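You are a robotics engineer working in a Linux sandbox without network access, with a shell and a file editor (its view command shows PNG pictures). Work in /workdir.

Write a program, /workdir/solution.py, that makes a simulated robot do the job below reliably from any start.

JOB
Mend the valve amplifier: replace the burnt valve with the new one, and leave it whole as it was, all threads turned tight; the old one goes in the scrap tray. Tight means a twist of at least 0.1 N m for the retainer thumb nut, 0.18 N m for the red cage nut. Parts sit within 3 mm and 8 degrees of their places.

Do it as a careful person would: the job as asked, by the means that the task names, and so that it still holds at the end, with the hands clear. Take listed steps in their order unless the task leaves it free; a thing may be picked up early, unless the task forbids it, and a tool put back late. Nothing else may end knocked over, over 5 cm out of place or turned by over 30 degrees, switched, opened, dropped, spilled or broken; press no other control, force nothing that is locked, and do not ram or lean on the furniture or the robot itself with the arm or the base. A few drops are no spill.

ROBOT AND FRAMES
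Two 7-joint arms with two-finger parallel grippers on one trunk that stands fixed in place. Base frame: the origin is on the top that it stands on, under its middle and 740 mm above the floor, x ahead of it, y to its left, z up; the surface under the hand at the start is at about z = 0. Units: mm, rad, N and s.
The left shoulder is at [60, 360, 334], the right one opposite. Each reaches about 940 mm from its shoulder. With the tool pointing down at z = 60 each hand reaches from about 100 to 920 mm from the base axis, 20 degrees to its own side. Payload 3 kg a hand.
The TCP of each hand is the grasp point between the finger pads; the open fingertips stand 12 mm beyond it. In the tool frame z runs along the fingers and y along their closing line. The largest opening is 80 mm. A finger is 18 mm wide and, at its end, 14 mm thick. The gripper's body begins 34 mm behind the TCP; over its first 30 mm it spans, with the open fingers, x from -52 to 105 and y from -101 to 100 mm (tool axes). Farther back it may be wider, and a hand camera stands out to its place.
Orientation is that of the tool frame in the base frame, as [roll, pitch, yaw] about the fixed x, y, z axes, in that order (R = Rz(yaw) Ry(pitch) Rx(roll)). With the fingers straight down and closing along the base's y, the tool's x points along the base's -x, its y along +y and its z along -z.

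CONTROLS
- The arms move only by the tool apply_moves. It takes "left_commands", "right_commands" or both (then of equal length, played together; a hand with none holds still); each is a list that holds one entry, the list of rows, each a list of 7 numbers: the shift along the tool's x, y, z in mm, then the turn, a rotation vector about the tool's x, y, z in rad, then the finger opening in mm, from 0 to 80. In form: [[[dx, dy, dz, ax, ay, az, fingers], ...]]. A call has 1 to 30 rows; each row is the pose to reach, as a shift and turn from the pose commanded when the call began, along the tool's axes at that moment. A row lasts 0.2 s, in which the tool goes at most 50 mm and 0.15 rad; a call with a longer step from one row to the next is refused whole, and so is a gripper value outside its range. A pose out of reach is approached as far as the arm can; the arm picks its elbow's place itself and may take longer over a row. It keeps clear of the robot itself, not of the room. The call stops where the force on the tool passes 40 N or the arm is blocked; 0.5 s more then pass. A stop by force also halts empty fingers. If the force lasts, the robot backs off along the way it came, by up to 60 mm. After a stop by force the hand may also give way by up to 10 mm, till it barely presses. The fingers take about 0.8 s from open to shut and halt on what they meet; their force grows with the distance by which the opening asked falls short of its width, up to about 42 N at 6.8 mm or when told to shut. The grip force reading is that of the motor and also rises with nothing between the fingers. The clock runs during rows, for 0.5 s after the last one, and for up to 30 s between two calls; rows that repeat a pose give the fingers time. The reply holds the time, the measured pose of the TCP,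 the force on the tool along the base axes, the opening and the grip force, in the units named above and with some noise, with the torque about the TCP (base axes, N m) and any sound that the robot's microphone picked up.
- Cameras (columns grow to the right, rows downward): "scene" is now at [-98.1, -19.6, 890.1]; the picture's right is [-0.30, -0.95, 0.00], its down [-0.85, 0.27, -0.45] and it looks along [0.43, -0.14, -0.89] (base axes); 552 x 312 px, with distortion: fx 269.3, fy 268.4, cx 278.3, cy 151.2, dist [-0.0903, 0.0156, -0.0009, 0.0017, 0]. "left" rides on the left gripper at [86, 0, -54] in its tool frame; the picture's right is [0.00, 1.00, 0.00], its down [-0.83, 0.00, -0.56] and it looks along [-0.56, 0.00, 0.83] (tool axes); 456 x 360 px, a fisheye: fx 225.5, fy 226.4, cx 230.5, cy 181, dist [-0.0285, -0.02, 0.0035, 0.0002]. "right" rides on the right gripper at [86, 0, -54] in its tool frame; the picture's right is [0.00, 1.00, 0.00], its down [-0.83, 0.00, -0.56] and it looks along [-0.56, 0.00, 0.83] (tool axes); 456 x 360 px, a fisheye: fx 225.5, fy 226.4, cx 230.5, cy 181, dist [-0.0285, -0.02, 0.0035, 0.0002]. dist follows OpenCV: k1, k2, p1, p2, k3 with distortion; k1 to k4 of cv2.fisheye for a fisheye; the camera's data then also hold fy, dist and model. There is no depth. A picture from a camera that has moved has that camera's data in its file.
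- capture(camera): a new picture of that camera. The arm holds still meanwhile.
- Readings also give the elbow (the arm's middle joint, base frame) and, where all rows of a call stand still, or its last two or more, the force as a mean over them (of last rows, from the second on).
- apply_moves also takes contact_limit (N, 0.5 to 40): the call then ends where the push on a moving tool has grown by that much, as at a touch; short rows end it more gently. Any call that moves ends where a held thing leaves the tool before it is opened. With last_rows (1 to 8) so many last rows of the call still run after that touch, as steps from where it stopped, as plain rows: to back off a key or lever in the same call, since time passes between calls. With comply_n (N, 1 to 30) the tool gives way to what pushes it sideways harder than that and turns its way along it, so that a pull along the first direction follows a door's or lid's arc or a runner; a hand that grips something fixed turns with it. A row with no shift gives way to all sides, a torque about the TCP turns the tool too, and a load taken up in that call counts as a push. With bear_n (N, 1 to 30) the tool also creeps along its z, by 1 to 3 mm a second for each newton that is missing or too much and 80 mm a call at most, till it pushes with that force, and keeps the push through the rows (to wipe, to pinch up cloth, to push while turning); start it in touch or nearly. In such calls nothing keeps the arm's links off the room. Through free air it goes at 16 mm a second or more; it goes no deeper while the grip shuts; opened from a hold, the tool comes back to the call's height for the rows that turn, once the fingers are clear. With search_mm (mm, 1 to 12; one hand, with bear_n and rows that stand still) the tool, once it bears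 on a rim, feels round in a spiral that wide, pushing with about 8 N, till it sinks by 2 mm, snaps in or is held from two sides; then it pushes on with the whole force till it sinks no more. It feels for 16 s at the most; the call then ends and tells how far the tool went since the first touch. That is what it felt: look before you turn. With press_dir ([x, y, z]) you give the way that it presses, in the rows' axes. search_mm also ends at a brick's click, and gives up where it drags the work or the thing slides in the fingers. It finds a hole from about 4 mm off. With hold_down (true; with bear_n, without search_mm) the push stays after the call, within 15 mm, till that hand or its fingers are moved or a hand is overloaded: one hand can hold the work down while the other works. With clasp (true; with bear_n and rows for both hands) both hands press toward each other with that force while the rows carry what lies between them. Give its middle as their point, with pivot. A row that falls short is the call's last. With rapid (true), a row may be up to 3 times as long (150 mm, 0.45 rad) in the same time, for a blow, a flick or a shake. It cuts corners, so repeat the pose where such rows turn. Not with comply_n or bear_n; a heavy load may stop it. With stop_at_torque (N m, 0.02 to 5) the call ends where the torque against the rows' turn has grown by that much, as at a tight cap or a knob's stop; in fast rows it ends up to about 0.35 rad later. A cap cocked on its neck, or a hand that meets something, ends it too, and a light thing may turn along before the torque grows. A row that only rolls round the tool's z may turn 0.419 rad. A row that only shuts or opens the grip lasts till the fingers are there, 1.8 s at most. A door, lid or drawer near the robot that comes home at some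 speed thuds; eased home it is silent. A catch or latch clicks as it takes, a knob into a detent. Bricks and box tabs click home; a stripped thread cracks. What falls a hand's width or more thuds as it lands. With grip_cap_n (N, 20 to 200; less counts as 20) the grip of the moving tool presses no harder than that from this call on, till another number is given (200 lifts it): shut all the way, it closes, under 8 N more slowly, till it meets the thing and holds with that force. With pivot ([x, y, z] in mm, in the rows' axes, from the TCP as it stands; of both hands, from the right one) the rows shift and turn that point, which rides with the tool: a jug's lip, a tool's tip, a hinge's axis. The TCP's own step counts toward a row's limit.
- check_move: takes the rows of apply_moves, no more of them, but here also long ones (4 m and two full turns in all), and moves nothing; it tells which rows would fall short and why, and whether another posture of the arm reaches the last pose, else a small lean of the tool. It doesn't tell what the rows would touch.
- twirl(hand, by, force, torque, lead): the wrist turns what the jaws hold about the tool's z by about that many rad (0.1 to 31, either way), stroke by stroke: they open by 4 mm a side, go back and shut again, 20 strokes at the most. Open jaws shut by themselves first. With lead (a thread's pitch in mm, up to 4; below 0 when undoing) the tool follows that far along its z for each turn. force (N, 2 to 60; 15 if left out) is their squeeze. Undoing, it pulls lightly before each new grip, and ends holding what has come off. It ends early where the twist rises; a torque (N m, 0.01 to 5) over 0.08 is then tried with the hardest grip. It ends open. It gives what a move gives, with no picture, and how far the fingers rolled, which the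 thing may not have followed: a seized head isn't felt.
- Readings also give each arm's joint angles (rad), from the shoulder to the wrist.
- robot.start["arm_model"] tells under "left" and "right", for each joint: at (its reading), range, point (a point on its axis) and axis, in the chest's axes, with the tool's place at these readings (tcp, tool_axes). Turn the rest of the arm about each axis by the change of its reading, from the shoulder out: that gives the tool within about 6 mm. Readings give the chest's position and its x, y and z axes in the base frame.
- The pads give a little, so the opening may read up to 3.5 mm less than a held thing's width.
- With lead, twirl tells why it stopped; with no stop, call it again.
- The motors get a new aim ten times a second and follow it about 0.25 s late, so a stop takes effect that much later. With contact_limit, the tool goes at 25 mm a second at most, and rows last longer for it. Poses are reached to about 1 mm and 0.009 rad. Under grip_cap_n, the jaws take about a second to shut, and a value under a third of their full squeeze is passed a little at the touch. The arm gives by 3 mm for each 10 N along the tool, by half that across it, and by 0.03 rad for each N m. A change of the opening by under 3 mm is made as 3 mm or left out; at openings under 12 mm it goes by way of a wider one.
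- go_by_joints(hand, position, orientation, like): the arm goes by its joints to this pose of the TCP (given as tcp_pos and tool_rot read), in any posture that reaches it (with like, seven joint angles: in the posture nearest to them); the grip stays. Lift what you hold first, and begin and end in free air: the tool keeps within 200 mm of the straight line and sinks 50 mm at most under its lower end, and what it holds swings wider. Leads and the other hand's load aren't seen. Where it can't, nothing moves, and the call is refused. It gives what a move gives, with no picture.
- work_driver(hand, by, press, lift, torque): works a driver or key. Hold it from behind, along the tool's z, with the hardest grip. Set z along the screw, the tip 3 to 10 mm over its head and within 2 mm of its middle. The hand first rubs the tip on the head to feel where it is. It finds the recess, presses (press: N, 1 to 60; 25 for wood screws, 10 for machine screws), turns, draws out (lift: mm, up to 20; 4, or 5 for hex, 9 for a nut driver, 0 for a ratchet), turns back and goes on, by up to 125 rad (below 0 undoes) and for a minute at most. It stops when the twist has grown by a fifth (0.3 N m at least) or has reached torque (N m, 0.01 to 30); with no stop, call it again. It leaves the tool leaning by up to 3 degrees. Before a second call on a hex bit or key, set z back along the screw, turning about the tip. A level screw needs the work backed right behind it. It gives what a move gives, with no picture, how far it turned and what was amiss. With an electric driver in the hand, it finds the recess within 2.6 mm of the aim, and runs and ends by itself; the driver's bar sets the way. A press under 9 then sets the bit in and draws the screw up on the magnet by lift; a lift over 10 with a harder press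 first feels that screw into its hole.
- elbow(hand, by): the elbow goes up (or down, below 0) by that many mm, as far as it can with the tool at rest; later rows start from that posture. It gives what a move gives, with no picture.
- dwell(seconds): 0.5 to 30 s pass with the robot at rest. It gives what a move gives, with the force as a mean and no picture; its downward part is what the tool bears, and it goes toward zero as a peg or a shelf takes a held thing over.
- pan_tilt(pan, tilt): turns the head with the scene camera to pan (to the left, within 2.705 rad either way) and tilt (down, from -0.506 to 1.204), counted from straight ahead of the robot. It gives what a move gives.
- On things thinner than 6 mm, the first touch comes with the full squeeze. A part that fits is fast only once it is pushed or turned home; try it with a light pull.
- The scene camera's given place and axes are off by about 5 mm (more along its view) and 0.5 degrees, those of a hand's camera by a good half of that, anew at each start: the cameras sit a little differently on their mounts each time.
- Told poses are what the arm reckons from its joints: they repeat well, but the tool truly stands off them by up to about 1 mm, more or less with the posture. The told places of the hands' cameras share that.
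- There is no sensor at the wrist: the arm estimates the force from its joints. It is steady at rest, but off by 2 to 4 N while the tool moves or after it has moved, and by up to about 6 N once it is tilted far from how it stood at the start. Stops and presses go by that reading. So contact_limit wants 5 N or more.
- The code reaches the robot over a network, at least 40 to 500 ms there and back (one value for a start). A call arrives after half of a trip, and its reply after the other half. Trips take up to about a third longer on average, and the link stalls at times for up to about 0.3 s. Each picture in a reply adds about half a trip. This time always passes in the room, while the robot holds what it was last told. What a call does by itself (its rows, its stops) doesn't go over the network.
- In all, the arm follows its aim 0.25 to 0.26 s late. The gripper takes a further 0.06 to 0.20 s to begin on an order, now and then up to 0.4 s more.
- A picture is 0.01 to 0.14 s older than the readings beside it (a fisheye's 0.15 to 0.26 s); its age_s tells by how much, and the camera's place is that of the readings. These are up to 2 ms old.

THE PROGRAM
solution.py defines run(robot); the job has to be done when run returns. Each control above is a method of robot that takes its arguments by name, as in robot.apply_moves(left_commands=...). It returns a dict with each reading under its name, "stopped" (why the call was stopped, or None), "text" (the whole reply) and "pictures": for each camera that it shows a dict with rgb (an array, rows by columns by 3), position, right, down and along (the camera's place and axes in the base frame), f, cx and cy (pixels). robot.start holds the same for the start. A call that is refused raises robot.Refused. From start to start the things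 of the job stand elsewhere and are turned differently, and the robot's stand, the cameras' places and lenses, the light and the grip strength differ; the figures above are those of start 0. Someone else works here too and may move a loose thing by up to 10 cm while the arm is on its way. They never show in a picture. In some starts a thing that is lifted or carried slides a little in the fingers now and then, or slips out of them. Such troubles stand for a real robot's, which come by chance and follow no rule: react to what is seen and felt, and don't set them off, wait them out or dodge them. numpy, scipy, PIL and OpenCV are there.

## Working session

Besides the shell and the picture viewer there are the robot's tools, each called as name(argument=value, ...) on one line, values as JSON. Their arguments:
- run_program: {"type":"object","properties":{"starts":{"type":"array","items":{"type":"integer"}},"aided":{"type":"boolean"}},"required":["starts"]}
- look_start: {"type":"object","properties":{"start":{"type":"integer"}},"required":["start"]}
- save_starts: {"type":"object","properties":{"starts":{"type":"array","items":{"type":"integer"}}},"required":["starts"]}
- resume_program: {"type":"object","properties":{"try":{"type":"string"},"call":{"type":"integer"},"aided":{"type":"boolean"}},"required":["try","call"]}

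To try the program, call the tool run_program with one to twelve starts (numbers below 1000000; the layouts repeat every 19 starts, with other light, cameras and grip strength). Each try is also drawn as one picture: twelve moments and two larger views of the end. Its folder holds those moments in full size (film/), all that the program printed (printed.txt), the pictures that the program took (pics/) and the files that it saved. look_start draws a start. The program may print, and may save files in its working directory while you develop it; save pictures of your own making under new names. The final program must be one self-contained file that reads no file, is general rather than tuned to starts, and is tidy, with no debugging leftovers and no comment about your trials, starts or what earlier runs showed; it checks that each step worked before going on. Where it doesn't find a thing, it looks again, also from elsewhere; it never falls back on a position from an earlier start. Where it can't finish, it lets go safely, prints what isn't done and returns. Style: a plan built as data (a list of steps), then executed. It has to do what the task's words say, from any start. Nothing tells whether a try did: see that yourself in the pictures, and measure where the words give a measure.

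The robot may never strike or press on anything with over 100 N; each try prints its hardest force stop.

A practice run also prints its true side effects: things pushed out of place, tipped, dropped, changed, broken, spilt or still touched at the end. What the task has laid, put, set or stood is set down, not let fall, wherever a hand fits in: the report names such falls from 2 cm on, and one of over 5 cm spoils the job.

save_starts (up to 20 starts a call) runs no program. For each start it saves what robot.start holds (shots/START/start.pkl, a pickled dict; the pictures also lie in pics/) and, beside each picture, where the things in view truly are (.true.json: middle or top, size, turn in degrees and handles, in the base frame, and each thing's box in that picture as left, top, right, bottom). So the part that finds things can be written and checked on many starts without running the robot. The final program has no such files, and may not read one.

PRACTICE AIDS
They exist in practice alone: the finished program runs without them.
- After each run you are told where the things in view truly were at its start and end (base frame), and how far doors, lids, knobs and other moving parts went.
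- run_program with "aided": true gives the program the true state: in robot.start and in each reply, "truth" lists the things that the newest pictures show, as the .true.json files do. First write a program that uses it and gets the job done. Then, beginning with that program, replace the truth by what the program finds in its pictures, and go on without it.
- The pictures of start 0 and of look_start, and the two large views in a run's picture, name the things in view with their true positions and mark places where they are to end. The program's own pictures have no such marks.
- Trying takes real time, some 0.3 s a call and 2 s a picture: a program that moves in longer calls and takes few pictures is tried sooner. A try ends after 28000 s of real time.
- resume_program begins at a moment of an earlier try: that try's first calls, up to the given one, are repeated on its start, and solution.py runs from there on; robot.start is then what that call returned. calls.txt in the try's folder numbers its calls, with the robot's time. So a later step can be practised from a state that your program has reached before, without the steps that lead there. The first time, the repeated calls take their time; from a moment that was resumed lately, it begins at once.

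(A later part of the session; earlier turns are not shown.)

```bash
cd /workdir && cat src/a_core.py
```

```text
"""Replace the burnt valve of the amplifier with the new one and put everything else back.

The left hand does the work, guided by its own camera. The right hand holds the new valve
while the left one changes its grip. Lengths are in mm, angles in rad, in the base frame.
"""
import contextlib
import functools
import itertools
import math
from dataclasses import dataclass, replace

import cv2
import numpy as np
from scipy.optimize import least_squares, minimize
from scipy.spatial.transform import Rotation

rad = math.radians
TURN = 2 * math.pi
UP = np.array([0.0, 0.0, 1.0])
TOOL_DOWN = np.diag([-1.0, 1.0, -1.0])
SHOULDERS = {"left": np.array([60.0, 360.0, 334.0]), "right": np.array([60.0, -360.0, 334.0])}
CAMERA = np.array([86.0, 0.0, -54.0])       # a hand's camera in its tool frame
TIP = 12.0                                  # the fingertips stand this far beyond the TCP
HARDEST = 200                               # the grip cap that leaves the full squeeze


class Trouble(Exception):
    """A step did not work out."""


class OutOfReach(Trouble):
    """An arm fell short of a pose."""


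# ---------------------------------------------------------------- geometry

def vec(*values):
    return np.array(values, float)


def heading(angle):
    return vec(math.cos(angle), math.sin(angle), 0.0)


def angle_of(direction):
    return math.atan2(direction[1], direction[0])


def wrap(angle, near=0.0):
    return near + (angle - near + math.pi) % TURN - math.pi


def turn(rotation_vector):
    return Rotation.from_rotvec(rotation_vector).as_matrix()


def rotvec(matrix):
    return Rotation.from_matrix(matrix).as_rotvec()


def roll_pitch_yaw(axes):
    yaw = angle_of(axes[:, 0])
    rest = turn(-UP * yaw) @ axes
    return [math.atan2(-rest[1, 2], rest[1, 1]), math.atan2(-rest[2, 0], rest[0, 0]), yaw]


def level(point, z):
    return vec(point[0], point[1], z)


def apart(points, point):
    """Distance as seen from above."""
    return np.linalg.norm(points[..., :2] - point[:2], axis=-1)


def off_line(points, start, end):
    """Distance, as seen from above, from the stretch between two points."""
    way, offsets = (end - start)[:2], points[..., :2] - start[:2]
    share = np.clip(offsets @ way / (way @ way + 1e-9), 0, 1)
    return np.linalg.norm(offsets - share[..., None] * way, axis=-1)


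def pointing_down(yaw, tilt=0.0):
    """Tool axes. At yaw 0 the fingers close along y, the camera toward the robot; tilt lifts the camera."""
    return turn(UP * yaw) @ TOOL_DOWN @ turn(vec(0, tilt, 0))


def swing_and_yaw(axes):
    """Split tool axes into a yaw about the vertical and the swing away from it that follows."""
    across = np.cross(-UP, axes[:, 2])
    size = np.linalg.norm(across)
    swing = across * math.atan2(size, -axes[2, 2]) / (size + 1e-12)
    return swing, angle_of(-turn(swing).T @ axes[:, 0])


def leg(start, start_axes, end, end_axes, step):
    """Poses along a straight line, close enough together to be rows."""
    spin = rotvec(start_axes.T @ end_axes)
    count = max(1, math.ceil(np.linalg.norm(end - start) / step), math.ceil(np.linalg.norm(spin) / 0.145))
    return [(start + share * (end - start), start_axes @ turn(share * spin))
            for share in np.arange(1, count + 1) / count]


# ---------------------------------------------------------------- hands

class Hand:
    """One arm. It keeps the commanded pose (the aim), as all rows count from there."""

    WRIST = (rad(-186), rad(94))        # the left tool's yaw, counted from the arm's bearing
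    CAUGHT = 0.75                       # no roll needs this much torque
    FOLDED = 335.0                      # nearer to its shoulder the hand may meet the robot's body

    def __init__(self, robot, side):
        self.robot, self.side = robot, side
        self.sign = 1 if side == "left" else -1
        self.reply = robot.start
        self.opening = 80.0
        self.carried_width = None
        self.resync()

    def read(self, name):
        return np.array(self.reply[f"{self.side}_{name}"], float)

    @property
    def pos(self):
        return self.read("tcp_pos")

    @property
    def axes(self):
        return Rotation.from_euler("xyz", self.read("tool_rot")).as_matrix()

    @property
    def yaw(self):
        """The commanded yaw, unwrapped as the wrist stands."""
        near = self.bearing(self.aim) + self.sign * self.read("joint angles")[6]
        return wrap(swing_and_yaw(self.aim_axes)[1], near)

    def resync(self):
        self.aim, self.aim_axes = self.pos, self.axes

    def bearing(self, point):
        return angle_of(point - SHOULDERS[self.side])

    def yaw_range(self, point):
        return sorted(self.bearing(point) + self.sign * end for end in self.WRIST)

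    def can_turn_to(self, yaw, point, stretch=0.0):
        low, high = self.yaw_range(point)
        return low - stretch <= wrap(yaw, (low + high) / 2) <= high + stretch

    def tilts_easily(self, position, axes):
        """Low over the table, the wrist allows a far tilt only away from the shoulder."""
        tilt = np.linalg.norm(axes[:2, 2])
        return tilt < 0.47 or -axes[:, 2] @ heading(self.bearing(position)) > 0.55 * tilt

    def play(self, rows, **options):
        """Run rows. Returns whether a touch that was asked for ended them."""
        rows = [[float(value) for value in row] for row in rows]
        self.reply = self.robot.apply_moves(**{self.side + "_commands": [rows]}, **options)
        stopped = self.reply["stopped"]
        self.opening = rows[-1][6]
        self.aim = self.aim + self.aim_axes @ rows[-1][:3]
        self.aim_axes = self.aim_axes @ turn(rows[-1][3:6])
        miss = max(np.linalg.norm(self.pos - self.aim), 100 * np.linalg.norm(rotvec(self.axes.T @ self.aim_axes)))
        if stopped or "bear_n" in options or miss > 6:
            self.resync()
        if self.carried_width and ("held thing" in (stopped or "") or not self.holds(self.carried_width)):
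            self.carried_width = None
            raise Trouble(f"the {self.side} hand lost what it held")
        if stopped and not options.keys() & {"contact_limit", "bear_n"}:
            raise Trouble(stopped)
        if not stopped and miss > (6 if "out of reach" in self.reply["text"] else 25) and "bear_n" not in options:
            raise OutOfReach(f"the {self.side} arm falls short")
        return bool(stopped)

    def row_to(self, position, axes):
        return [*(self.aim_axes.T @ (position - self.aim)), *rotvec(self.aim_axes.T @ axes), self.opening]

    def follow(self, poses, **options):
        """Pass through (position, axes) poses, one to a row."""
        while poses:
            rows = [self.row_to(*pose) for pose in poses[:30]]
            rows = list(itertools.takewhile(lambda row: np.linalg.norm(row[3:6]) < 2.6, rows))
            poses = poses[len(rows):]
            if self.play(rows, **options):
                return True
        return False

    def go(self, position, axes=None, step=30.0, **options):
        axes = self.aim_axes if axes is None else axes
        return self.follow(leg(self.aim, self.aim_axes, position, axes, step), **options)

    def feel(self, position, step=2.5, limit=8):
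        """Creep toward a place. Returns whether the hand met something on the way."""
        return self.go(position, step=step, contact_limit=limit)

    def back_off(self, distance, step=25.0):
        self.go(self.aim - distance * self.aim_axes[:, 2], step=step)

    def route(self, position, axes, floor=lambda *pose: 0.0, bow=0.0):
        """Poses that lead up, across and down. On the way the hand turns as the wrist allows,
        stays above the floor, a function of its pose, and swerves sideways by that share of the distance."""
        way = level(position - self.aim, 0)
        swing, yaw = swing_and_yaw(self.aim_axes)[0], self.yaw
        end_swing, end_yaw = swing_and_yaw(axes)
        end_yaw = wrap(end_yaw, np.mean(self.yaw_range(position)))
        angle, length = abs(end_yaw - yaw) + np.linalg.norm(end_swing - swing), np.linalg.norm(way)
        shares = np.linspace(0, 1, 1 + max(1, math.ceil(length * (1 + abs(bow)) / 36), math.ceil(angle / 0.145)))
        shoulder = level(SHOULDERS[self.side], 0)
        points = self.aim + np.outer(shares, way) + np.outer(bow * np.sin(math.pi * shares), np.cross(UP, way))
        radii = apart(points, shoulder)
        least = np.interp(shares, (0, 0.2, 0.8, 1), np.minimum((radii[0], np.inf, np.inf, radii[-1]), self.FOLDED))
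        points = shoulder + (points - shoulder) * np.maximum(least / radii, 1)[:, None]
        track = [(point, turn(swing + share * (end_swing - swing)) @ pointing_down(yaw + share * (end_yaw - yaw)))
                 for point, share in zip(points, shares)]
        heights = np.maximum([floor(*pose) for pose in track], min(self.aim[2], position[2]))
        heights[[0, -1]] = np.maximum(heights[[0, -1]], (self.aim[2], position[2]))
        heights = (heights - 0.8 * length * np.abs(shares - shares[:, None])).max(axis=1)
        tops = [(level(point, height), turned) for (point, turned), height in zip(track, heights)]
        across = [pose for start, end in zip(tops[:1] + tops, tops + tops[-1:]) for pose in leg(*start, *end, 48)]
        near = level(position, min(heights[-1], position[2] + 36))
        return (leg(self.aim, self.aim_axes, *tops[0], 30) + across
                + leg(*tops[-1], near, axes, 30) + leg(near, axes, position, axes, 12))

    def reaches(self, poses):
        rows = np.array([self.row_to(*pose) for pose in poses[::-3][::-1][-30:]])
        for before, spin in zip(rows[:, 3:6], rows[1:, 3:6]):
            if np.linalg.norm(spin - before) > math.pi:     # past a half turn, the turn goes on the same way round
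                spin *= 1 - TURN / np.linalg.norm(spin)
        return "fall short" not in self.robot.check_move(**{self.side + "_commands": [rows.tolist()]})["text"]

    def travel(self, position, axes, height=0.0):
        self.follow(self.route(position, axes, lambda *pose: height))

    def swing_to(self, position, axes, joints):
        """Go to a pose in the posture nearest to the given joint angles, or else straight there."""
        try:
            self.reply = self.robot.go_by_joints(hand=self.side, position=position.tolist(),
                                                 orientation=roll_pitch_yaw(axes), like=joints)
        except self.robot.Refused:
            self.go(position, axes)
        self.resync()
        if np.linalg.norm(self.pos - position) > 10:
            raise Trouble(f"the {self.side} arm did not reach its posture")

    def settle(self, position, axes):
        """Take up a pose in free air exactly. The arm ignores tiny steps, so it comes from behind."""
        behind = position - 4 * axes[:, 2]
        for _ in range(3):
            self.follow(leg(self.aim, self.aim_axes, behind, axes, 25) + [(behind, axes)] + [(position, axes)] * 2)
            miss = self.pos - position
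            if np.linalg.norm(miss) < 0.5:
                return
            self.aim = self.aim + 0.8 * miss
        if np.linalg.norm(miss) > 3:
            raise Trouble(f"the {self.side} hand cannot take up its pose")

    def holds(self, width):
        return abs(self.read("grip_width") - width) < 4.5

    def fingers(self, opening, **options):
        self.carried_width, shutting = None, opening < self.read("grip_width")
        try:
            self.play([[0, 0, 0, 0, 0, 0, opening]], **options)
        except Trouble:     # a jolt as the fingers let go halts them
            if shutting:
                raise
            self.play([[0, 0, 0, 0, 0, 0, opening]], **options)

    def grip(self, width, squeeze):
        """Shut the fingers. Returns whether they hold something that wide."""
        self.fingers(0, grip_cap_n=squeeze)
        self.carried_width = width if self.holds(width) else None
        return self.carried_width is not None

    def roll_rows(self, yaw, opening, shift=(0, 0, 0)):
        angle = yaw - self.yaw
        return [[*shift, 0, 0, -part, opening]
                for part in np.linspace(0, angle, 1 + max(1, math.ceil(abs(angle) / 0.41)))[1:]]

    def roll_to(self, yaw):
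        self.play(self.roll_rows(yaw, self.opening), stop_at_torque=self.CAUGHT)

    def wind_back(self, yaw, opening, height):
        """Open, take up the height, yield a little to a sideways push and roll to a yaw."""
        push = level(self.read("force"), 0)
        shift = self.aim_axes.T @ (UP * (height - self.aim[2]) + 0.07 * push * (np.linalg.norm(push) > 5))
        self.carried_width = None
        self.play([[0, 0, 0, 0, 0, 0, opening], [*shift, 0, 0, 0, opening]]
                  + self.roll_rows(yaw, opening, shift), stop_at_torque=self.CAUGHT)
        if np.linalg.norm(self.pos - self.aim) > 2.5:
            raise Trouble("the open fingers catch on something")

    def twirl(self, angle, torque, pitch):
        """Turn a nut in with a light grip, and on with the hardest one once it meets its seat.
        Returns whether the twist rose to the torque, and whether the seat was felt at all."""
        self.reply = self.robot.twirl(hand=self.side, by=angle, force=20, torque=torque, lead=pitch)
        self.opening, self.carried_width = float(self.read("grip_width")), None
        self.resync()
        return "torque asked for" in (self.reply["stopped"] or ""), self.reply["strokes"] > 1

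    def picture(self):
        return self.robot.capture(camera=self.side)["pictures"][self.side]
```

```bash
cd /workdir && cat src/e_bench.py
```

```text
# ---------------------------------------------------------------- looking and getting about

class Bench:
    """What is known of the bench, and the ways to look at it and to move over it."""

    RIGHT_REST = (vec(300, -600, 400), pointing_down(0), [0.45, -1.2, -0.8, 2.47, -0.74, 1.69, -0.03])
    ELSEWHERE = [vec(0, 0, 0), vec(0, 130, 0), vec(0, -130, 0), vec(-110, 0, 0), vec(110, 0, 0)]
    GROUNDS = np.arange(0, 170, 7.5)        # the heights at which a fallen thing may have come to rest

    def __init__(self, robot):
        self.robot = robot
        self.left, self.right = Hand(robot, "left"), Hand(robot, "right")
        self.parts = make_parts()
        self.burnt, self.new = Valve("burnt valve", fitted=True), Valve("new valve", fitted=False)
        self.mount = np.zeros(6)
        self.post, self.yaw = None, 0.0
        self.tray, self.tray_rim = None, np.zeros((0, 3))
        self.leaflets = np.zeros((0, 3))
        self.table, self.room = None, None
        self.load = None            # the part or valve that is being carried
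        self.side_grip = None       # how the left hand holds a valve, unless from the top
        self.close_views = []
        self.mishaps = 0

    def at(self, back, left, z=0.0):
        return self.post + turn(UP * self.yaw) @ vec(back, left, z)

    def amplifier(self):
        things = self.parts["cage"], self.parts["retainer"], self.burnt, self.new
        body = np.vstack([CHASSIS, *(FITTED[thing.name] for thing in things if thing.fitted)])
        return body @ turn(UP * self.yaw).T + self.post

    def obstacles(self, but=None):
        known = [self.leaflets, self.tray_rim] + ([] if self.post is None else [self.amplifier()])
        return np.vstack(known + [part.body(*part.lying) for part in self.parts.values()
                                  if part.lying and part is not but])

    def shape(self):
        """The left hand and its load, as points in the tool's axes."""
        if isinstance(self.load, Part):
            load = [self.load.underside]
        elif self.load:
            load = [plate(-60, 60, 0, 0, 45) if self.side_grip else plate(0, 0, 0, 0, TOP_GRIP)]
        else:
            load = []
        return np.vstack([hand_points(self.left.opening), *load])

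    def floor(self):
        return functools.partial(Terrain(self.obstacles()).floor, self.shape())

    def roomy(self, position, axes):
        """Whether a pose suits the arm, and keeps the hand off the other arm and out of the room behind the leaflet."""
        points, wrist = position + self.shape() @ axes.T, position - 280 * axes[:, 2]
        return (Hand.FOLDED - 10 < np.linalg.norm(wrist - SHOULDERS["left"]) < 805
                and apart(points[points[:, 2] < 420], SHOULDERS["right"]).min(initial=100) > 50
                and (self.post is None or ((points - self.post) @ heading(self.yaw)).max() < 412))

    def routes(self, position, axes):
        """Ways to a pose over all that is in the way, the best first: round tall things if that stays lower."""
        floor = self.floor()
        routes = {bow: self.left.route(position, axes, floor, bow) for bow in (0, 0.12, -0.12, 0.24, -0.24)}
        cost = {bow: np.mean([point[2] for point, _ in route]) + 120 * abs(bow) for bow, route in routes.items()}
        return [routes[bow] for bow in sorted(cost, key=cost.get)]

    def way_to(self, position, axes):
        """The best route that the arm can follow, if there is one."""
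        routes = self.routes(position, axes)[:3] if self.roomy(position, axes) else []
        return next(filter(self.left.reaches, routes), None)

    def move(self, position, axes):
        routes = self.routes(position, axes)
        self.left.follow(next(filter(self.left.reaches, routes), routes[0]))

    def move_to_first(self, poses):
        """Go to the first of the poses that the arm can get to. Returns it, or None."""
        for pose in itertools.islice(poses, 24):
            route = self.way_to(*pose)
            if route:
                with contextlib.suppress(OutOfReach):
                    self.left.follow(route)
                    return pose
        return None

    def view(self):
        return View(self.left.picture(), self.mount)

    def overlook(self, point, height, yaw=None, slant=0.0):
        """A view from above a point, or at a slant, the hand turned and raised as the room and its reach ask.
        After each mishap it prefers another side."""
        if yaw is None:
            far = apart(point, SHOULDERS["left"]) > 560
            yaw = self.left.bearing(point) - (rad(170) if far else 0)
        floor, poses = self.floor(), []
        for lift, swing in itertools.product((0, 60, 130, 220), np.roll((0, -45, 45, -90, 90, 180), -self.mishaps)):
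            axes = pointing_down(yaw + rad(swing), rad(15) - 0.4 * slant)
            aside = math.tan(slant) * (height + lift - point[2]) * heading(yaw + rad(swing))
            position = level(point - aside, height + lift) - axes @ CAMERA
            if (self.left.can_turn_to(yaw + rad(swing), position) and position[2] > floor(position, axes)
                    and self.roomy(position, axes)):
                poses.append((position, axes))
        self.move_to_first(poses)
        return self.view()

    def search(self, name, around, height, finder):
        """What the finder makes of the first view, from above a place or from beside it, that shows the thing."""
        for offset in self.ELSEWHERE:
            found = finder(self.overlook(around + offset, height), around + offset / 2)
            if found:
                return found
        raise Trouble(f"the {name} is not found")

    def note_leaflets(self, view, around):
        """Whatever is pale behind the amplifier counts as a tall card that leans back."""
        feet = pale_things(view, around)
        behind = (feet - self.post) @ heading(self.yaw)
        feet = feet[(behind > 148) & (behind < 270)]
        self.leaflets = np.vstack([self.leaflets, columns(feet, 265, 0.33 * heading(self.yaw))])

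    def likely_amplifiers(self):
        yield from red_spots(View(self.robot.start["pictures"]["scene"]))
        self.left.travel(vec(330, 560, 420), pointing_down(0), 400)
        for pan in (0.0, 0.5, -0.5):
            self.robot.pan_tilt(pan=pan, tilt=1.05)
            yield from red_spots(View(self.robot.capture(camera="scene")["pictures"]["scene"]))

    def sight_closed_amplifier(self, view, around, reach):
        """The red nut's top and the amplifier's yaw, if the view shows the nut on the cage."""
        nut, cage = self.parts["red cage nut"], self.parts["cage"]
        for top, _ in nut.sightings(view, level(around, nut.seated + nut.top), reach):
            for _, yaw in cage.sightings(view, level(top, cage.seated + cage.top), 6, rad(-90), rad(80)):
                return top, yaw + rad(90)
        return None

    def find_amplifier(self):
        self.right.travel(*self.RIGHT_REST[:2])
        self.right.swing_to(*self.RIGHT_REST)
        for guess in self.likely_amplifiers():
            first = self.overlook(guess, 410, 0.0)
            found = self.sight_closed_amplifier(first, guess, 60)
            if found:
                break
        else:
            raise Trouble("the amplifier is not found")
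        top, self.yaw = found
        self.post = level(top, 0)
        low, high = self.left.yaw_range(top)
        pictures = [first.picture]
        for share, height, overhead in ((0.95, 300, True), (0.75, 215, False), (0.55, 300, True),
                                        (0.35, 400, True), (0.2, 215, False), (0.1, 300, True)):
            axes = pointing_down(low + share * (high - low), rad(15) * overhead)
            if self.move_to_first([(level(top, height) - axes @ CAMERA * overhead, axes)]):
                pictures.append(self.left.picture())
        self.mount, top = calibrate(pictures, self.parts["red cage nut"], top)
        self.post = level(top, 0)
        found = self.sight_closed_amplifier(View(first.picture, self.mount), top, 10)
        if not found:
            raise Trouble("the cage is not seen well enough")
        self.yaw = found[1]

    def look_round(self):
        """Find the leaflet, the free room on the table and the scrap tray."""
        for side in (self.at(110, -250), self.at(140, 370)):
            view = self.overlook(side, 460)
            self.note_leaflets(view, side)
        self.table, self.room = free_room(view, self.at(150, 460))
        self.tray = self.at(30, 260)
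        self.locate_tray()

    def free_spots(self, handy, size, part=None):
        """Free places on the table near a handy one for a thing of that size, with its yaw, the best first.
        A stray part gets a wider choice and more room."""
        others, choices = self.obstacles(but=part), []
        reach, ample, turns = 90, 25, (0, 90, 180)
        if part and part.astray:
            handy, reach, ample, turns = (120, 450, handy[2]), 180, 60, range(0, 360, 30)
        tall, others = others[others[:, 2] > 230], np.unique(np.round(others[:, :2] / 2) * 2, axis=0)
        for turned, *shift in itertools.product(turns, *[range(-reach, reach + 1, reach // 6)] * 2):
            spot, yaw = self.at(*np.add(handy[:2], shift)), self.yaw + handy[2] + rad(turned)
            spine = spot + np.linspace(-0.5, 0.5, 9)[:, None] * (size[0] - size[1]) * heading(yaw)
            gap = min(self.table.lookup(self.room, spine).min(), off_line(others, spine[0], spine[-1]).min())
            if gap > size[1] / 2 + 8:
                room = min(gap - size[1] / 2, ample) + 2 * apart(tall, spot).min(initial=168)   # for the forearm
                choices.append((room - 0.2 * np.hypot(*shift) - 0.09 * turned, spot, yaw))
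        if not choices:
            raise Trouble("there is no free place on the table")
        return [choice[1:] for choice in sorted(choices, key=lambda choice: -choice[0])]

    def locate_tray(self):
        found = find_tray(self.overlook(self.tray, 380), self.tray, 100)
        self.tray, self.tray_rim = found or self.search(
            "scrap tray", self.tray, 500, lambda view, around: find_tray(view, around, 300))

    def centre_on(self, nut):
        """Look at a nut on its thread and set the amplifier's place by it. Returns the nut's top."""
        top = self.at(0, nut.seat, nut.on_thread + nut.top)
        barely_on = nut.undone > 4 * TURN
        for aside, height in zip(self.ELSEWHERE[:3], (140, 200, 200)):
            view = self.overlook(top + aside / 2, top[2] + height, self.yaw - rad(45))
            for seen, _ in nut.sightings(view, top, 25)[:1]:
                if apart(seen, top) < (5 if barely_on else 25):
                    self.post = self.post + level(seen - top, 0)
                    return seen
        if barely_on:
            nut.lying, nut.astray = (top, self.yaw), True
        raise Trouble(f"the {nut.name} is not seen on its thread")

    def square_up(self):
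        """Set the amplifier's place and yaw by the two thumb nuts."""
        outer, inner = self.parts["outer thumb nut"], self.parts["inner thumb nut"]
        middle = self.at(0, SOCKET, outer.seated + outer.top)

        def both(view, around):
            tops = [top for top, _ in outer.sightings(view, around, 110)]
            for pair in itertools.permutations(tops, 2):
                if (abs(apart(*pair) - (inner.seat - outer.seat)) < 3
                        and abs(wrap(angle_of(pair[1] - pair[0]) - rad(90) - self.yaw)) < rad(20)):
                    return [fit_disc(view, top, outer.radius, outer.colour)[0] for top in pair]
            return None

        first, second = self.search("pair of thumb nuts", middle, 315, both)
        self.yaw = angle_of(second - first) - rad(90)
        self.post = level(first + second, 0) / 2 - SOCKET * heading(self.yaw + rad(90))

    def twins(self, thing):
        """Where the things are that could be taken for this one."""
        if isinstance(thing, Valve):
            return [other.lying[0] for other in (self.burnt, self.new) if other is not thing and other.lying]
        return [other.lying[0] if other.lying else self.at(0, other.seat, other.seated + other.top)
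                for other in self.parts.values() if other is not thing and other.size == thing.size]

    def sight(self, part, view, reach, doubt):
        """A standing part's place in a view, near where it was."""
        found = part.sightings(view, part.lying[0], reach, part.lying[1], doubt)
        return [sighting for sighting in found if all(apart(sighting[0], twin) > 10 for twin in self.twins(part))]

    def glance_at(self, part, reach):
        top, yaw = part.lying
        return self.sight(part, self.overlook(top, top[2] + 110 + 0.6 * part.size[0], yaw), reach, rad(8))

    def views_round(self, point, height, base):
        return [self.overlook(point + base * vec(*offset, 0), height) for offset in ((-0.5, 1), (-0.5, -1), (0, 0))]

    def shunned(self, thing, mistaken=()):
        """Points below which a loose thing cannot be."""
        spread = solid(*[(-0.35 * thing.size[0], 0.35 * thing.size[0])] * 2, 0)
        return np.vstack([self.leaflets, self.amplifier(),
                          *(place + spread + UP * 35 for place in [*self.twins(thing), *mistaken])])

    def examine(self, thing, place, ground):
        """How a loose thing lies, from close above a place and a ground that it is thought to be on."""
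        self.close_views = self.views_round(place, ground + thing.height + 115 + thing.size[0], 20 + thing.size[0] / 4)
        grounds = [0] if ground < 9 and apart(place, self.tray) > 70 else ground + np.arange(-8, 9, 2)
        for reach in (40, 4):
            seen = find_loose(thing, self.close_views, place, reach, grounds, self.shunned(thing))
            place = seen.position
        return seen if seen.score > thing.least_score else None

    def upside_down(self, nut, top):
        for side in (0, 90, -90):
            view = self.overlook(top, top[2] + 110, self.left.yaw + rad(side), slant=rad(40))
            for rim, _ in nut.sightings(view, top, 8)[:1]:
                return nut.shows_collar(view, rim)
        return False

    def seek(self, thing, places, grounds):
        """Find a loose thing: where it was last, or else by wide views of the places and close looks at the guesses."""
        seen = thing.lying and self.examine(thing, thing.lying[0], thing.lying[0][2] - thing.height)
        if seen:
            return seen
        for place in places:
            views, mistaken = self.views_round(place, 300 + thing.size[0], 50), []
            for _ in range(2):
                guess = find_loose(thing, views, place, 160, grounds, self.shunned(thing, mistaken))
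                if guess.score < thing.least_score - 0.15:
                    break
                seen = self.examine(thing, guess.position, guess.ground)
                if seen:
                    return seen
                mistaken.append(guess.position)
        raise Trouble(f"the {thing.name} is not found")

    def round_about(self, thing):
        """Places to look for a thing that has strayed."""
        last = thing.lying[0]
        places = [self.at(40, -60), self.at(80, 200), self.at(180, 440), self.at(-110, 0), self.at(20, -230)]
        return [last] + sorted(places, key=lambda place: apart(place, last))

    def locate_valve(self, valve):
        """Find a loose valve. Returns the points of all that stands near it."""
        if valve.lying:
            seen = self.seek(valve, self.round_about(valve), self.GROUNDS)
        else:
            places = [(20, -170), (-100, -60), (60, -330), (0, 230), (200, 420)]
            seen = self.seek(valve, [self.at(*place) for place in places], [0])
        valve.lying = seen.position, seen.yaw
        return np.vstack([self.obstacles(), wooden_things(self.close_views[-1], seen.position)])
```

```bash
cd /workdir && sed -n 1,330p src/f_job.py
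```

```text
# ---------------------------------------------------------------- the work

class Job(Bench):
    """The steps. Each one can be begun again after a mishap, from the state that things are then in."""

    SOCKET_YAW = rad(-52)           # the hand's yaw at the socket, between the studs and clear of the post
    MEETING = vec(450, 0, 400)      # the tips of a valve's pins while it changes hands
    UPRIGHT = np.array([UP, (-1, 0, 0), (0, -1, 0)]).T
    HOLDER_AXES = np.array([-UP, (-1, 0, 0), (0, 1, 0)]).T
    HOLDER_JOINTS = [0.63, -0.26, -0.14, 2.61, 1.92, 1.2, -2.43]
    GIVER_JOINTS = {1: [0.24, -0.44, -0.05, 2.7, 1.68, 1.4, 0.86], -1: [0.31, -0.44, -0.12, 2.7, 1.67, 1.38, -2.28]}
    ABOVE_MEETING = (MEETING + vec(0, 150, 130), pointing_down(math.pi), [0.5, -0.3, 0, 2.0, 0, 1.45, -2.6])

    # ---- taking and setting down

    def close_on(self, thing, position, width, squeeze=HARDEST, slack=2.5, deeper=0.0):
        """From a pose just short of a thing, go in carefully and grip it.
        The hand may end short of the place by the slack, and goes deeper down if the ground allows."""
        hand = self.left
        hand.settle(hand.aim, hand.aim_axes)
        if hand.feel(position, step=3.5) and np.linalg.norm(hand.pos - position) > 2.5:
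            hand.go(position, step=2.5, contact_limit=6)
            if np.linalg.norm(hand.pos - position) > slack:
                raise Trouble(f"the fingers meet something on their way to the {thing.name}")
        if deeper and hand.feel(position - UP * deeper, limit=6):
            hand.go(hand.pos + UP * 1.5)
        if not hand.grip(width, squeeze):
            raise Trouble(f"the {thing.name} is not between the fingers")

    def lift(self, thing, height):
        self.load = thing
        self.left.go(self.left.aim + UP * height, step=5)

    def release(self, gap, retreat):
        self.left.resync()
        self.left.fingers(gap)
        self.load = None
        self.left.back_off(retreat, step=12)

    def reach_test(self, frame, stretch=0.0):
        """A test whether the wrist and the arm allow a grip. It asks the robot once for grips that are alike."""
        known = {}

        def test(grip):
            position, axes = grip.pose(*frame)
            kind = grip.side, grip.pitch, grip.lean, grip.spin, grip.width
            if kind not in known:
                known[kind] = (self.left.can_turn_to(swing_and_yaw(axes)[1], position, stretch)
                               and all(self.way_to(position - back * axes[:, 2], axes) for back in (0, 36)))
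            return known[kind]

        return test

    def approach(self, frame, grip):
        """Go to the pose just short of a grip. Returns the grip's place."""
        position, axes = grip.pose(*frame)
        self.left.opening = grip.gap
        self.move(position - (36 - grip.short) * axes[:, 2], axes)
        return position

    def handiest_yaw(self, part):
        """The first of the hand's yaws that leaves it room at a standing part, if any does."""
        (top, yaw), obstacles = part.lying, self.obstacles(but=part)
        position = top - UP * part.top
        room = {way: min(10, clearance(position, pointing_down(way), part.gap, obstacles))
                for way in part.hand_yaws(yaw)
                if self.left.can_turn_to(way, top) and self.roomy(position, pointing_down(way))}
        return max(room, key=room.get) if max(room.values(), default=0) > 3 else None

    def parking_poses(self, part, height, tilt, lie):
        """Poses just over free places of the table at which the open hand has room. If it is known in which aspect
        the part will lie, and at which yaw from the hand's, first come those that leave room for the next grip."""
        obstacles, spots = self.obstacles(but=part), self.free_spots(part.parking, part.size, part)

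        def suits(position, axes):
            return (self.left.can_turn_to(swing_and_yaw(axes)[1], position) and self.left.tilts_easily(position, axes)
                    and self.roomy(position, axes))

        def way_on(spot, yaw, least):
            frame = level(spot, lie[0].middle), lying_axes(yaw + lie[1])
            grips = [grip for grip in onward_grips(part, lie[0]) if suits(*replace(grip, short=36).pose(*frame))]
            return any(suits(*grip.pose(*frame)) for grip in fitting(grips, frame, 0, obstacles, least))

        for (least, onward), (spot, yaw) in itertools.product(((12, lie), (4, lie), (4, None)), spots):
            pose = level(spot, height), pointing_down(yaw, tilt)
            if suits(*pose) and clearance(*pose, part.gap, obstacles) > least:
                if not onward or way_on(spot, yaw, least):
                    yield pose[0] + UP * 25, pose[1]

    def park(self, part, tilt=0.0, lie=None):
        """Set the part in the hand down on the table. If it hangs on end, the hand stays higher."""
        hand, leeway = self.left, 8 if part.astray else 0
        body = hand_points(part.gap)
        lowest = 1.3 + max(TIP, -(body[body[:, 2] < 0] @ pointing_down(0, tilt)[2]).min())
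        height = max(part.standing, lowest)
        for _ in range(3):
            if not self.move_to_first(self.parking_poses(part, height, tilt, lie)):
                break
            spot = level(hand.aim, max(lowest, height - 1.5 - leeway))
            hand.feel(spot)
            if hand.pos[2] < height + 12:
                part.lying = level(spot, part.height), hand.yaw
                self.release(part.gap, part.top + 25 + 3 * leeway)
                return
            self.room[apart(self.table.points, spot) < 40] = 0
        raise Trouble(f"there is no free place for the {part.name}")

    def retrieve(self, part):
        """Find a part that has strayed. Unless it sits in its place or stands in the open, set it down anew."""
        seen = self.seek(part, self.round_about(part), self.GROUNDS)
        yaw = part.lying[1]
        if isinstance(part, Cover):
            yaw += wrap(2 * (seen.yaw - yaw)) / 2
            if seen.ground > 2:     # only on the table does its height tell which way up it is
                seen.aspect = part.aspects[0]
        elif not seen.aspect.rightings and self.upside_down(part, seen.position):
            seen.aspect = replace(seen.aspect, rightings=NUT_RIGHTINGS)
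        part.lying = level(seen.position, seen.ground + part.height), yaw
        if not seen.aspect.rightings:
            if apart(seen.position, self.at(0, part.seat)) < 4 and -4 < seen.ground + part.standing - part.seated < 10:
                part.lying, part.astray = None, False
                return
            if seen.ground < 2 and self.handiest_yaw(part) is not None and self.glance_at(part, 8):
                part.astray = False
                return
        self.set_down_anew(part, seen)

    def set_down_anew(self, part, seen):
        """Take a stray part as it lies, tip it toward upright if the hand has room for that, and park it."""
        aspect, obstacles = seen.aspect, self.obstacles(but=part)
        frame = level(seen.position, seen.ground + aspect.middle), lying_axes(seen.yaw)
        grips = (grip for kind in (onward_grips, plain_grips, raking_grips)
                 for grip in fitting(kind(part, aspect), frame, seen.ground, obstacles, 2.5)
                 if self.left.tilts_easily(*grip.pose(*frame)))
        grip = next(filter(self.reach_test(frame, rad(20)), grips), None)
        if not grip:
            raise Trouble(f"there is no room for the fingers at the {part.name}")
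        self.close_on(part, self.approach(frame, grip), grip.width, slack=8, deeper=7 * (seen.ground > 2))
        self.lift(part, 30)
        if grip.tip == math.pi:
            self.turn_over(part)
            return self.park(part)
        turned = math.pi * (grip.side > 0) + grip.spin * (not grip.tip)
        if grip.tip:    # a nut that is upside down first comes to lie on its side
            aspect = part.aspects[0 if aspect.span else 1]
        self.park(part, grip.side * (grip.tip - grip.pitch), (aspect, turned))

    def turn_over(self, cover):
        """The right hand holds a cover by its free end and rolls it over, and the left one takes it anew."""
        position = self.MEETING + vec(0, 47, BASE_GRIP + 6)
        self.move(position, pointing_down(rad(-90)))
        self.bring_right()
        self.hold_with_right(cover.size[1])
        self.left.fingers(cover.gap)
        self.left.back_off(40, step=12)
        self.right.go(self.right.aim, self.HOLDER_AXES @ turn(UP * 3.14))
        self.take_over(position, cover.size[1])
        self.rest_right()

    def locate(self, part):
        """Make sure where a part that is off the amplifier stands."""
        for _ in range(8):
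            if not part.lying:
                return
            if part.astray:
                self.retrieve(part)
                continue
            found = self.glance_at(part, 15)
            part.lying = found[0] if found else part.lying
            if found and self.handiest_yaw(part) is not None:
                return
            part.astray = True
        raise Trouble(f"the {part.name} does not come to stand in the open")

    def take(self, part):
        """Pick a part up from the table, after a last look that it is still there."""
        top = part.lying[0]
        self.left.opening = part.gap
        self.move(top + UP * 20, pointing_down(self.handiest_yaw(part)))
        if not any(apart(seen, top) < 10 for seen, _ in self.sight(part, self.view(), 12, rad(4))):
            raise Trouble(f"the {part.name} is no longer where it stood")
        self.close_on(part, top - UP * part.top, part.size[1])
        self.lift(part, 25)

    def lower_onto(self, goal, axes, press):
        """Lower the load onto a post or into a socket. Returns whether it had to feel for the way."""
        hand = self.left
        self.move(level(goal, max(goal[2] + 22, self.floor()(goal, axes))), axes)
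        hand.settle(level(goal, hand.aim[2]), axes)
        if not hand.feel(goal + UP * 20, step=5):
            hand.settle(goal + UP * 20, axes)
        hand.feel(goal - UP * 1.5)
        if hand.pos[2] < goal[2] + 2.5:
            return False
        hand.play([[0] * 7] * 3, bear_n=press, search_mm=4)
        return True

    def is_down(self, goal):
        """Whether the load has gone into its place. It may have slid down a little in the fingers."""
        felt_it_sink = "sank" in (self.left.reply["stopped"] or "")
        return self.left.pos[2] < goal[2] + (12.5 if felt_it_sink else 10)

    # ---- changing hands

    def bring_right(self):
        self.right.fingers(52)
        self.right.swing_to(self.MEETING + vec(0, -60, BASE_GRIP), self.HOLDER_AXES, self.HOLDER_JOINTS)

    def hold_with_right(self, width):
        self.right.settle(self.MEETING + vec(0, -32, BASE_GRIP), self.HOLDER_AXES)
        self.right.feel(self.MEETING + vec(0, -4, BASE_GRIP), step=4)
        if not self.right.grip(width, 30):
            raise Trouble(f"the right hand misses the {self.load.name}")

    def take_over(self, position, width):
        """The left hand takes the load from the right one, which then draws back."""
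        self.close_on(self.load, position, width)
        self.right.fingers(52)
        self.right.back_off(45, step=15)

    def rest_right(self):
        if self.right.pos[1] > -300:
            self.right.go(level(self.MEETING + vec(0, -130, 0), self.right.aim[2]))
            self.right.swing_to(*self.RIGHT_REST)

    # ---- cage and retainer

    def lift_off(self, name):
        cover = self.parts[name]
        if not cover.lying:
            self.left.opening = cover.gap
            self.move(self.at(0, cover.seat, 195), pointing_down(self.yaw - rad(90)))
            self.close_on(cover, self.at(0, cover.seat, cover.seated), cover.size[1])
            self.lift(cover, 40)
            self.park(cover)
        self.locate(cover)
        if not cover.lying:
            raise Trouble(f"the {name} is back on the amplifier")

    def put_back(self, name):
        cover = self.parts[name]
        self.locate(cover)
        if cover.lying:
            goal, yaw = self.at(0, cover.seat, cover.seated), self.yaw - rad(90)
            self.take(cover)
            self.lower_onto(goal, pointing_down(yaw), 7)
            if not self.is_down(goal):
                raise Trouble(f"the {name} does not go down into its place")
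            cover.lying = goal + UP * cover.top, yaw
            self.release(cover.gap, 50)
            cover.astray = not self.glance_at(cover, 3)
            if cover.astray:
                raise Trouble(f"the {name} is not seen in its place")
            cover.lying = None

    # ---- nuts

    def sweep(self, nut):
        low, high = self.left.yaw_range(self.at(0, nut.seat))
        return (max(low, self.yaw + nut.sweep[0]), min(high, self.yaw + nut.sweep[1])) if nut.sweep else (low, high)

    def grip_on_thread(self, nut, yaw, squeeze):
        top = self.centre_on(nut)
        self.left.opening = nut.gap
        self.move(top + UP * 22, pointing_down(yaw))
        self.close_on(nut, level(top, max(nut.lowest, nut.on_thread)), nut.size[1], squeeze)

    def turn_nut(self, nut, start, end, squeeze):
        hand = self.left
        hand.wind_back(start, nut.gap, max(nut.lowest, nut.on_thread))
        if not hand.grip(nut.size[1], squeeze):
            raise Trouble(f"the {nut.name} is not between the fingers")
        hand.roll_to(end)
        nut.undone += end - start

    def comes_up(self):
        """Pull lightly on the nut in the fingers. If its thread holds it, ease off again."""
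        hand = self.left
        start, goal = hand.aim, hand.pos + UP * 3.5
        hand.go(start + UP * 3.5)
        if hand.pos[2] > goal[2] - 1.3 and not hand.feel(start + UP * 12):
            return True
        hand.go(start)
        return False

    def undo(self, name):
        nut = self.parts[name]
        if not nut.lying:
            low, high = self.sweep(nut)
            self.grip_on_thread(nut, low, HARDEST)
            while not (nut.undone > 4.5 * TURN and self.comes_up()):
                if nut.undone > 10 * TURN:
                    nut.undone = 0.0
                    raise Trouble(f"the {name} does not come off")
                self.turn_nut(nut, low, high, HARDEST)
            nut.undone = min(nut.undone, nut.THREAD)
            self.lift(nut, 10)
            self.park(nut)
        self.locate(nut)
        if not nut.lying:
            raise Trouble(f"the {name} is back on its thread")

    def start_thread(self, nut):
        hand, (_, high) = self.left, self.sweep(nut)
        self.take(nut)
        goal = self.at(0, nut.seat, nut.on_thread)
        felt_about = self.lower_onto(goal, pointing_down(high), 6)
        taken = hand.pos[2] > goal[2] - 2.5
        if taken and not (felt_about and hand.pos[2] < goal[2] + 2):
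            hand.go(hand.pos - UP * 1.5)
            hand.roll_to(high - rad(110))
            taken = not self.comes_up()
            nut.undone -= taken * rad(110)
        if not taken:
            nut.astray = True
            raise Trouble(f"the {nut.name} does not take its thread")
        nut.lying = None
        self.release(nut.gap, 25)

    def tighten(self, nut):
        """Turn a nut on by short strokes till the twist is well over the one asked for.
        If the fingers slip before that, a smaller margin has to do."""
        hand, slips = self.left, 0
        for _ in range(22):
            hand.wind_back(self.yaw - rad(45), nut.gap, max(nut.lowest, nut.on_thread))
            tight, seated = hand.twirl(1.4, nut.tight * (1.4 if slips < 2 else 1.1), nut.pitch)
            nut.undone = max(0, nut.undone - 1.4)
            slips += seated
```

```bash
cd /workdir && sed -n 330,620p src/f_job.py
```

```text
            slips += seated
            if tight:
                return
        raise Trouble(f"the {nut.name} does not come tight")

    def do_up(self, name):
        nut = self.parts[name]
        self.locate(nut)
        if nut.lying:
            self.start_thread(nut)
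        low, high = self.sweep(nut)
        self.grip_on_thread(nut, high, 20)
        while nut.undone > 0.85 * TURN:
            self.turn_nut(nut, high, max(low, high - nut.undone + 0.8 * TURN), 20)
        self.tighten(nut)
        nut.undone = 0.0
        self.left.back_off(30)

    # ---- valves

    def draw_out(self, valve, obstacles):
        """Pinch a hemmed-in valve high up and draw it along the table into the open."""
        hand, (pins, axes) = self.left, valve.frame()
        reached = functools.lru_cache(None)(lambda *shift: self.reach_test((pins + shift, axes)))
        for pinch, shift in drags(valve, obstacles):
            if reached(0, 0, 0)(pinch) and reached(*shift)(pinch):
                break
        else:
            raise Trouble(f"there is no room for the fingers at the {valve.name}")
        position = self.approach(valve.frame(), pinch)
        hand.settle(hand.aim, hand.aim_axes)
        hand.feel(position)
        try:
            hand.fingers(pinch.bite * pinch.width - 3.5, grip_cap_n=20)
        except Trouble:     # the fingers rode up its round sides: they bear on it instead
            hand.feel(position)
        hand.feel(position + shift + UP, step=4, limit=12)
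        valve.lying = valve.lying[0] + level(hand.pos - position, 0), valve.lying[1]
        self.release(pinch.gap, 30)

    def pick_up(self, valve):
        """Take a lying valve by its glass from the side, and change to a grip from its top."""
        for _ in range(4):
            obstacles = self.locate_valve(valve)
            grips = valve_grips(valve, obstacles, (55, 50, 60, 65), (0,), 2.5)
            grip = next(filter(self.reach_test(valve.frame()), grips), None)
            if grip:
                break
            self.draw_out(valve, obstacles)
        else:
            raise Trouble(f"the {valve.name} does not come into the open")
        self.close_on(valve, self.approach(valve.frame(), grip), GLASS, 30)
        self.side_grip = grip
        self.lift(valve, 30)
        self.move(self.MEETING + vec(0, 150, 60), pointing_down(rad(-90)))
        square = SideGrip(grip.along, grip.side, 0, 0, grip.short).pose(self.MEETING + vec(0, 90, 0), self.UPRIGHT)
        self.left.swing_to(*square, self.GIVER_JOINTS[grip.side])
        self.bring_right()
        self.left.settle(*SideGrip(grip.along, grip.side, grip.pitch, 0, grip.short).pose(self.MEETING, self.UPRIGHT))
        self.hold_with_right(BASE)
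        self.left.fingers(44)
        self.side_grip = None
        self.left.back_off(40, step=15)
        self.point_down()
        self.take_from_top(rad(-180))

    def point_down(self):
        """From a level pose at the meeting place, draw the left hand back and turn its fingers down."""
        self.left.go(level(self.MEETING + vec(0, 90, 0), self.left.aim[2]))
        self.left.swing_to(*self.ABOVE_MEETING)

    def take_from_top(self, yaw):
        position = self.MEETING + UP * TOP_GRIP
        self.left.opening = 42
        self.left.travel(position + UP * 34, pointing_down(yaw), position[2] + 50)
        self.take_over(position, GLASS)

    def change_grip(self, mark, wanted):
        """Take the valve anew, so that its mark, counted from the left hand's yaw, comes to the wanted heading."""
        hand, facing = self.left, rad(90)       # away from the right hand
        hand.roll_to(wrap(facing - mark, np.mean(hand.yaw_range(self.MEETING))))
        self.hold_with_right(BASE)
        hand.fingers(42)
        hand.back_off(34, step=12)
        self.take_from_top(facing - wanted)

    def turn_mark(self):
        """Bring the mark into the camera's view, and from there to where it will face the amplifier's front."""
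        hand, in_view = self.left, math.pi
        for _ in range(4):
            mark = find_mark(self.view(), hand.pos - UP * TOP_GRIP)
            mark = in_view + TURN / 3 if mark is None else mark - hand.yaw
            if abs(wrap(mark - in_view)) < rad(56):
                return self.change_grip(mark, math.pi - self.SOCKET_YAW)
            self.change_grip(mark, in_view)
        raise Trouble("the valve's mark is not found")

    def lay_down(self, valve, floor):
        """Lay a valve that is held from its top: slanted far over, pins first."""
        hand, slant, obstacles, poses = self.left, rad(54), self.obstacles(), []
        for yaw in np.radians(np.arange(-30, 121, 10)):
            position = (floor + (TOP_GRIP * math.sin(slant) - 38) * heading(yaw)
                        + (TOP_GRIP * math.cos(slant) + 7) * UP)
            axes = pointing_down(yaw, slant)
            room = (min(30, clearance(position, axes, 44, obstacles[obstacles[:, 2] > 35]))
                    + 3 * min(3, clearance(position, axes, 44, obstacles)))
            poses.append((room - abs(yaw - rad(45)), yaw, position, axes))
        for _, yaw, position, axes in sorted(poses, key=lambda pose: -pose[0]):
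            if self.way_to(position, axes):
                break
        else:
            raise Trouble(f"the arm cannot lay the {valve.name} down")
        self.move(position + UP * 45, axes)
        hand.feel(position - UP * 5, limit=6)
        if hand.pos[2] > position[2] + 14:
            raise Trouble(f"the {valve.name} meets something on its way down")
        valve.lying = level(floor, 15), yaw
        self.release(44, 35)

    def pull_out(self, valve, twist=0.0):
        self.left.opening = 42
        self.move(self.at(0, SOCKET, 175), pointing_down(self.yaw + self.SOCKET_YAW + twist))
        valve.fitted = not valve.lying      # one that fell over the socket is felt for here only once
        self.close_on(valve, self.at(0, SOCKET, SOCKET_GRIP), GLASS)
        valve.fitted = False
        self.lift(valve, 35)

    def plug_in(self, valve, twist=0.0):
        hand, goal = self.left, self.at(0, SOCKET, SOCKET_GRIP)
        for more in (0, rad(9), rad(-9)):
            self.lower_onto(goal + UP * 4, pointing_down(self.yaw + self.SOCKET_YAW + twist + more), 10)
            if self.is_down(goal):
                hand.play([[0] * 7] * 8, bear_n=30)
                if "snap" in hand.reply["text"] or hand.pos[2] < goal[2] + 0.5:
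                    valve.fitted, valve.lying = True, None
                    return self.release(42, 55)
            hand.go(goal + UP * 40, step=8)
        raise Trouble(f"the {valve.name} does not go into the socket")

    def skew_in_socket(self):
        """How far the mark of the valve in the socket is turned from the amplifier's front."""
        for back, swing in ((-5, 0), (-30, 0), (0, -25), (0, 25)):
            if self.move_to_first([(self.at(back, SOCKET, 190), pointing_down(self.yaw + rad(swing)))]):
                mark = find_mark(self.view(), self.at(0, SOCKET, SOCKET_GRIP - TOP_GRIP))
                if mark is not None:
                    return wrap(mark - self.yaw - math.pi)
        raise Trouble("the mark of the valve in the socket is not seen")

    def scrap_burnt_valve(self):
        valve = self.burnt
        if valve.fitted:
            self.pull_out(valve)
        elif apart(valve.lying[0], self.tray) > 35:
            self.pick_up(valve)
            self.rest_right()
        if self.load:
            self.locate_tray()
            self.lay_down(valve, self.tray)
            self.locate_tray()
        self.locate_valve(valve)
        if apart(valve.lying[0], self.tray) > 35:
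            raise Trouble("the burnt valve lies beside the tray")

    def fit_new_valve(self):
        valve = self.new
        if not valve.fitted:
            self.pick_up(valve)
            self.turn_mark()
            self.rest_right()
            self.plug_in(valve)
        for _ in range(3):
            skew = 0.0 if valve.lying else self.skew_in_socket()
            if abs(skew) < rad(5.5) and not valve.lying:
                return
            self.pull_out(valve, skew / 2)
            self.plug_in(valve, -skew / 2)
        raise Trouble("the new valve does not sit straight")

    # ---- mishaps

    def lay_flat(self, hand, valve, grip):
        """Lay a valve that is held from the side back where it lay."""
        position, axes = grip.pose(*valve.frame())
        hand.travel(position + UP * 40, axes, 340)
        hand.feel(position - UP * 2)
        hand.fingers(grip.gap)
        hand.back_off(40)

    def note_fall(self, thing):
        """A thing has left the fingers: it is first looked for right below them."""
        fell = self.left.pos
        if isinstance(thing, Part):
            over_seat = apart(fell, self.at(0, thing.seat)) < 8
            thing.lying = level(fell, thing.seated + thing.top if over_seat else thing.height), self.left.yaw
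            thing.astray = True
        else:
            thing.lying = level(fell, thing.height), self.left.yaw
            thing.fitted = apart(fell, self.at(0, SOCKET)) < 8 and fell[2] < SOCKET_GRIP + 25

    def free_hands(self):
        """Set down what is held, or note where it fell, and draw back."""
        left, right, load = self.left, self.right, self.load
        if load and not (left.carried_width or right.carried_width):
            self.note_fall(load)
        if not left.carried_width:
            left.fingers(min(80, left.read("grip_width") + 12))
            left.back_off(30, step=10)
        if not right.carried_width and right.pos[1] > -300:
            right.fingers(52)
            self.rest_right()
        if left.axes[2, 2] > -0.55 and left.pos[2] > 350:
            self.point_down()
        elif abs(left.read("joint angles")[4]) > 1.4:       # the wrist has turned over
            with contextlib.suppress(OutOfReach):
                left.go(level(left.aim, self.MEETING[2]))
            left.swing_to(*self.ABOVE_MEETING)
        if isinstance(load, Part) and left.carried_width:
            self.park(load)
        elif left.carried_width and self.side_grip:
            self.lay_flat(left, load, self.side_grip)
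        elif left.carried_width and load:
            self.lay_down(load, self.free_spots((150, 470, 0), (85, 32))[0][0])
        elif right.carried_width:
            left.travel(self.MEETING + vec(0, 200, 130), pointing_down(0), self.MEETING[2] + 130)
            right.swing_to(*self.RIGHT_REST)
            if isinstance(load, Valve):
                self.lay_flat(right, load, SideGrip(BASE_GRIP, -1, 0, 0, 4))
            else:
                right.feel(level(right.aim, 20), step=5)
                right.fingers(52)
            right.travel(*self.RIGHT_REST[:2], 400)
        elif left.carried_width:
            self.release(left.read("grip_width") + 12, 30)
        self.load = self.side_grip = None

    def draw_back(self):
        self.left.go(level(self.left.aim, max(self.left.aim[2], 330)))

    def attempt(self, step, *names):
        """Do a step, and after a mishap do it again. Returns whether it was done."""
        for self.mishaps in range(4):
            try:
                step(self, *names)
                return True
            except (Trouble, self.robot.Refused) as mishap:
                print(f"Mishap: {mishap}.")
            for _ in range(2):
                try:
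                    self.free_hands()
                    break
                except (Trouble, self.robot.Refused) as mishap:
                    print(f"Mishap while freeing the hands: {mishap}.")
            else:
                break
        return False


PLAN = [
    ("find the amplifier", Job.find_amplifier),
    ("find the scrap tray and room for the parts", Job.look_round),
    ("undo the red cage nut", Job.undo, "red cage nut"),
    ("lift off the cage", Job.lift_off, "cage"),
    ("find the thumb nuts", Job.square_up),
    ("undo the outer thumb nut", Job.undo, "outer thumb nut"),
    ("undo the inner thumb nut", Job.undo, "inner thumb nut"),
    ("lift off the retainer", Job.lift_off, "retainer"),
    ("lay the burnt valve in the scrap tray", Job.scrap_burnt_valve),
    ("plug in the new valve", Job.fit_new_valve),
    ("put the retainer back", Job.put_back, "retainer"),
    ("tighten the outer thumb nut", Job.do_up, "outer thumb nut"),
    ("tighten the inner thumb nut", Job.do_up, "inner thumb nut"),
    ("find the thumb nuts again", Job.square_up),
    ("put the cage back", Job.put_back, "cage"),
    ("tighten the red cage nut", Job.do_up, "red cage nut"),
    ("take the hands clear", Job.draw_back),
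]


def run(robot):
    job = Job(robot)
    for number, (_, step, *names) in enumerate(PLAN):
        if not job.attempt(step, *names):
            job.attempt(Job.draw_back)
            print("Not done: " + "; ".join(title for title, *_ in PLAN[number:-1]) + ".")
            return
    print("The amplifier is mended.")
```

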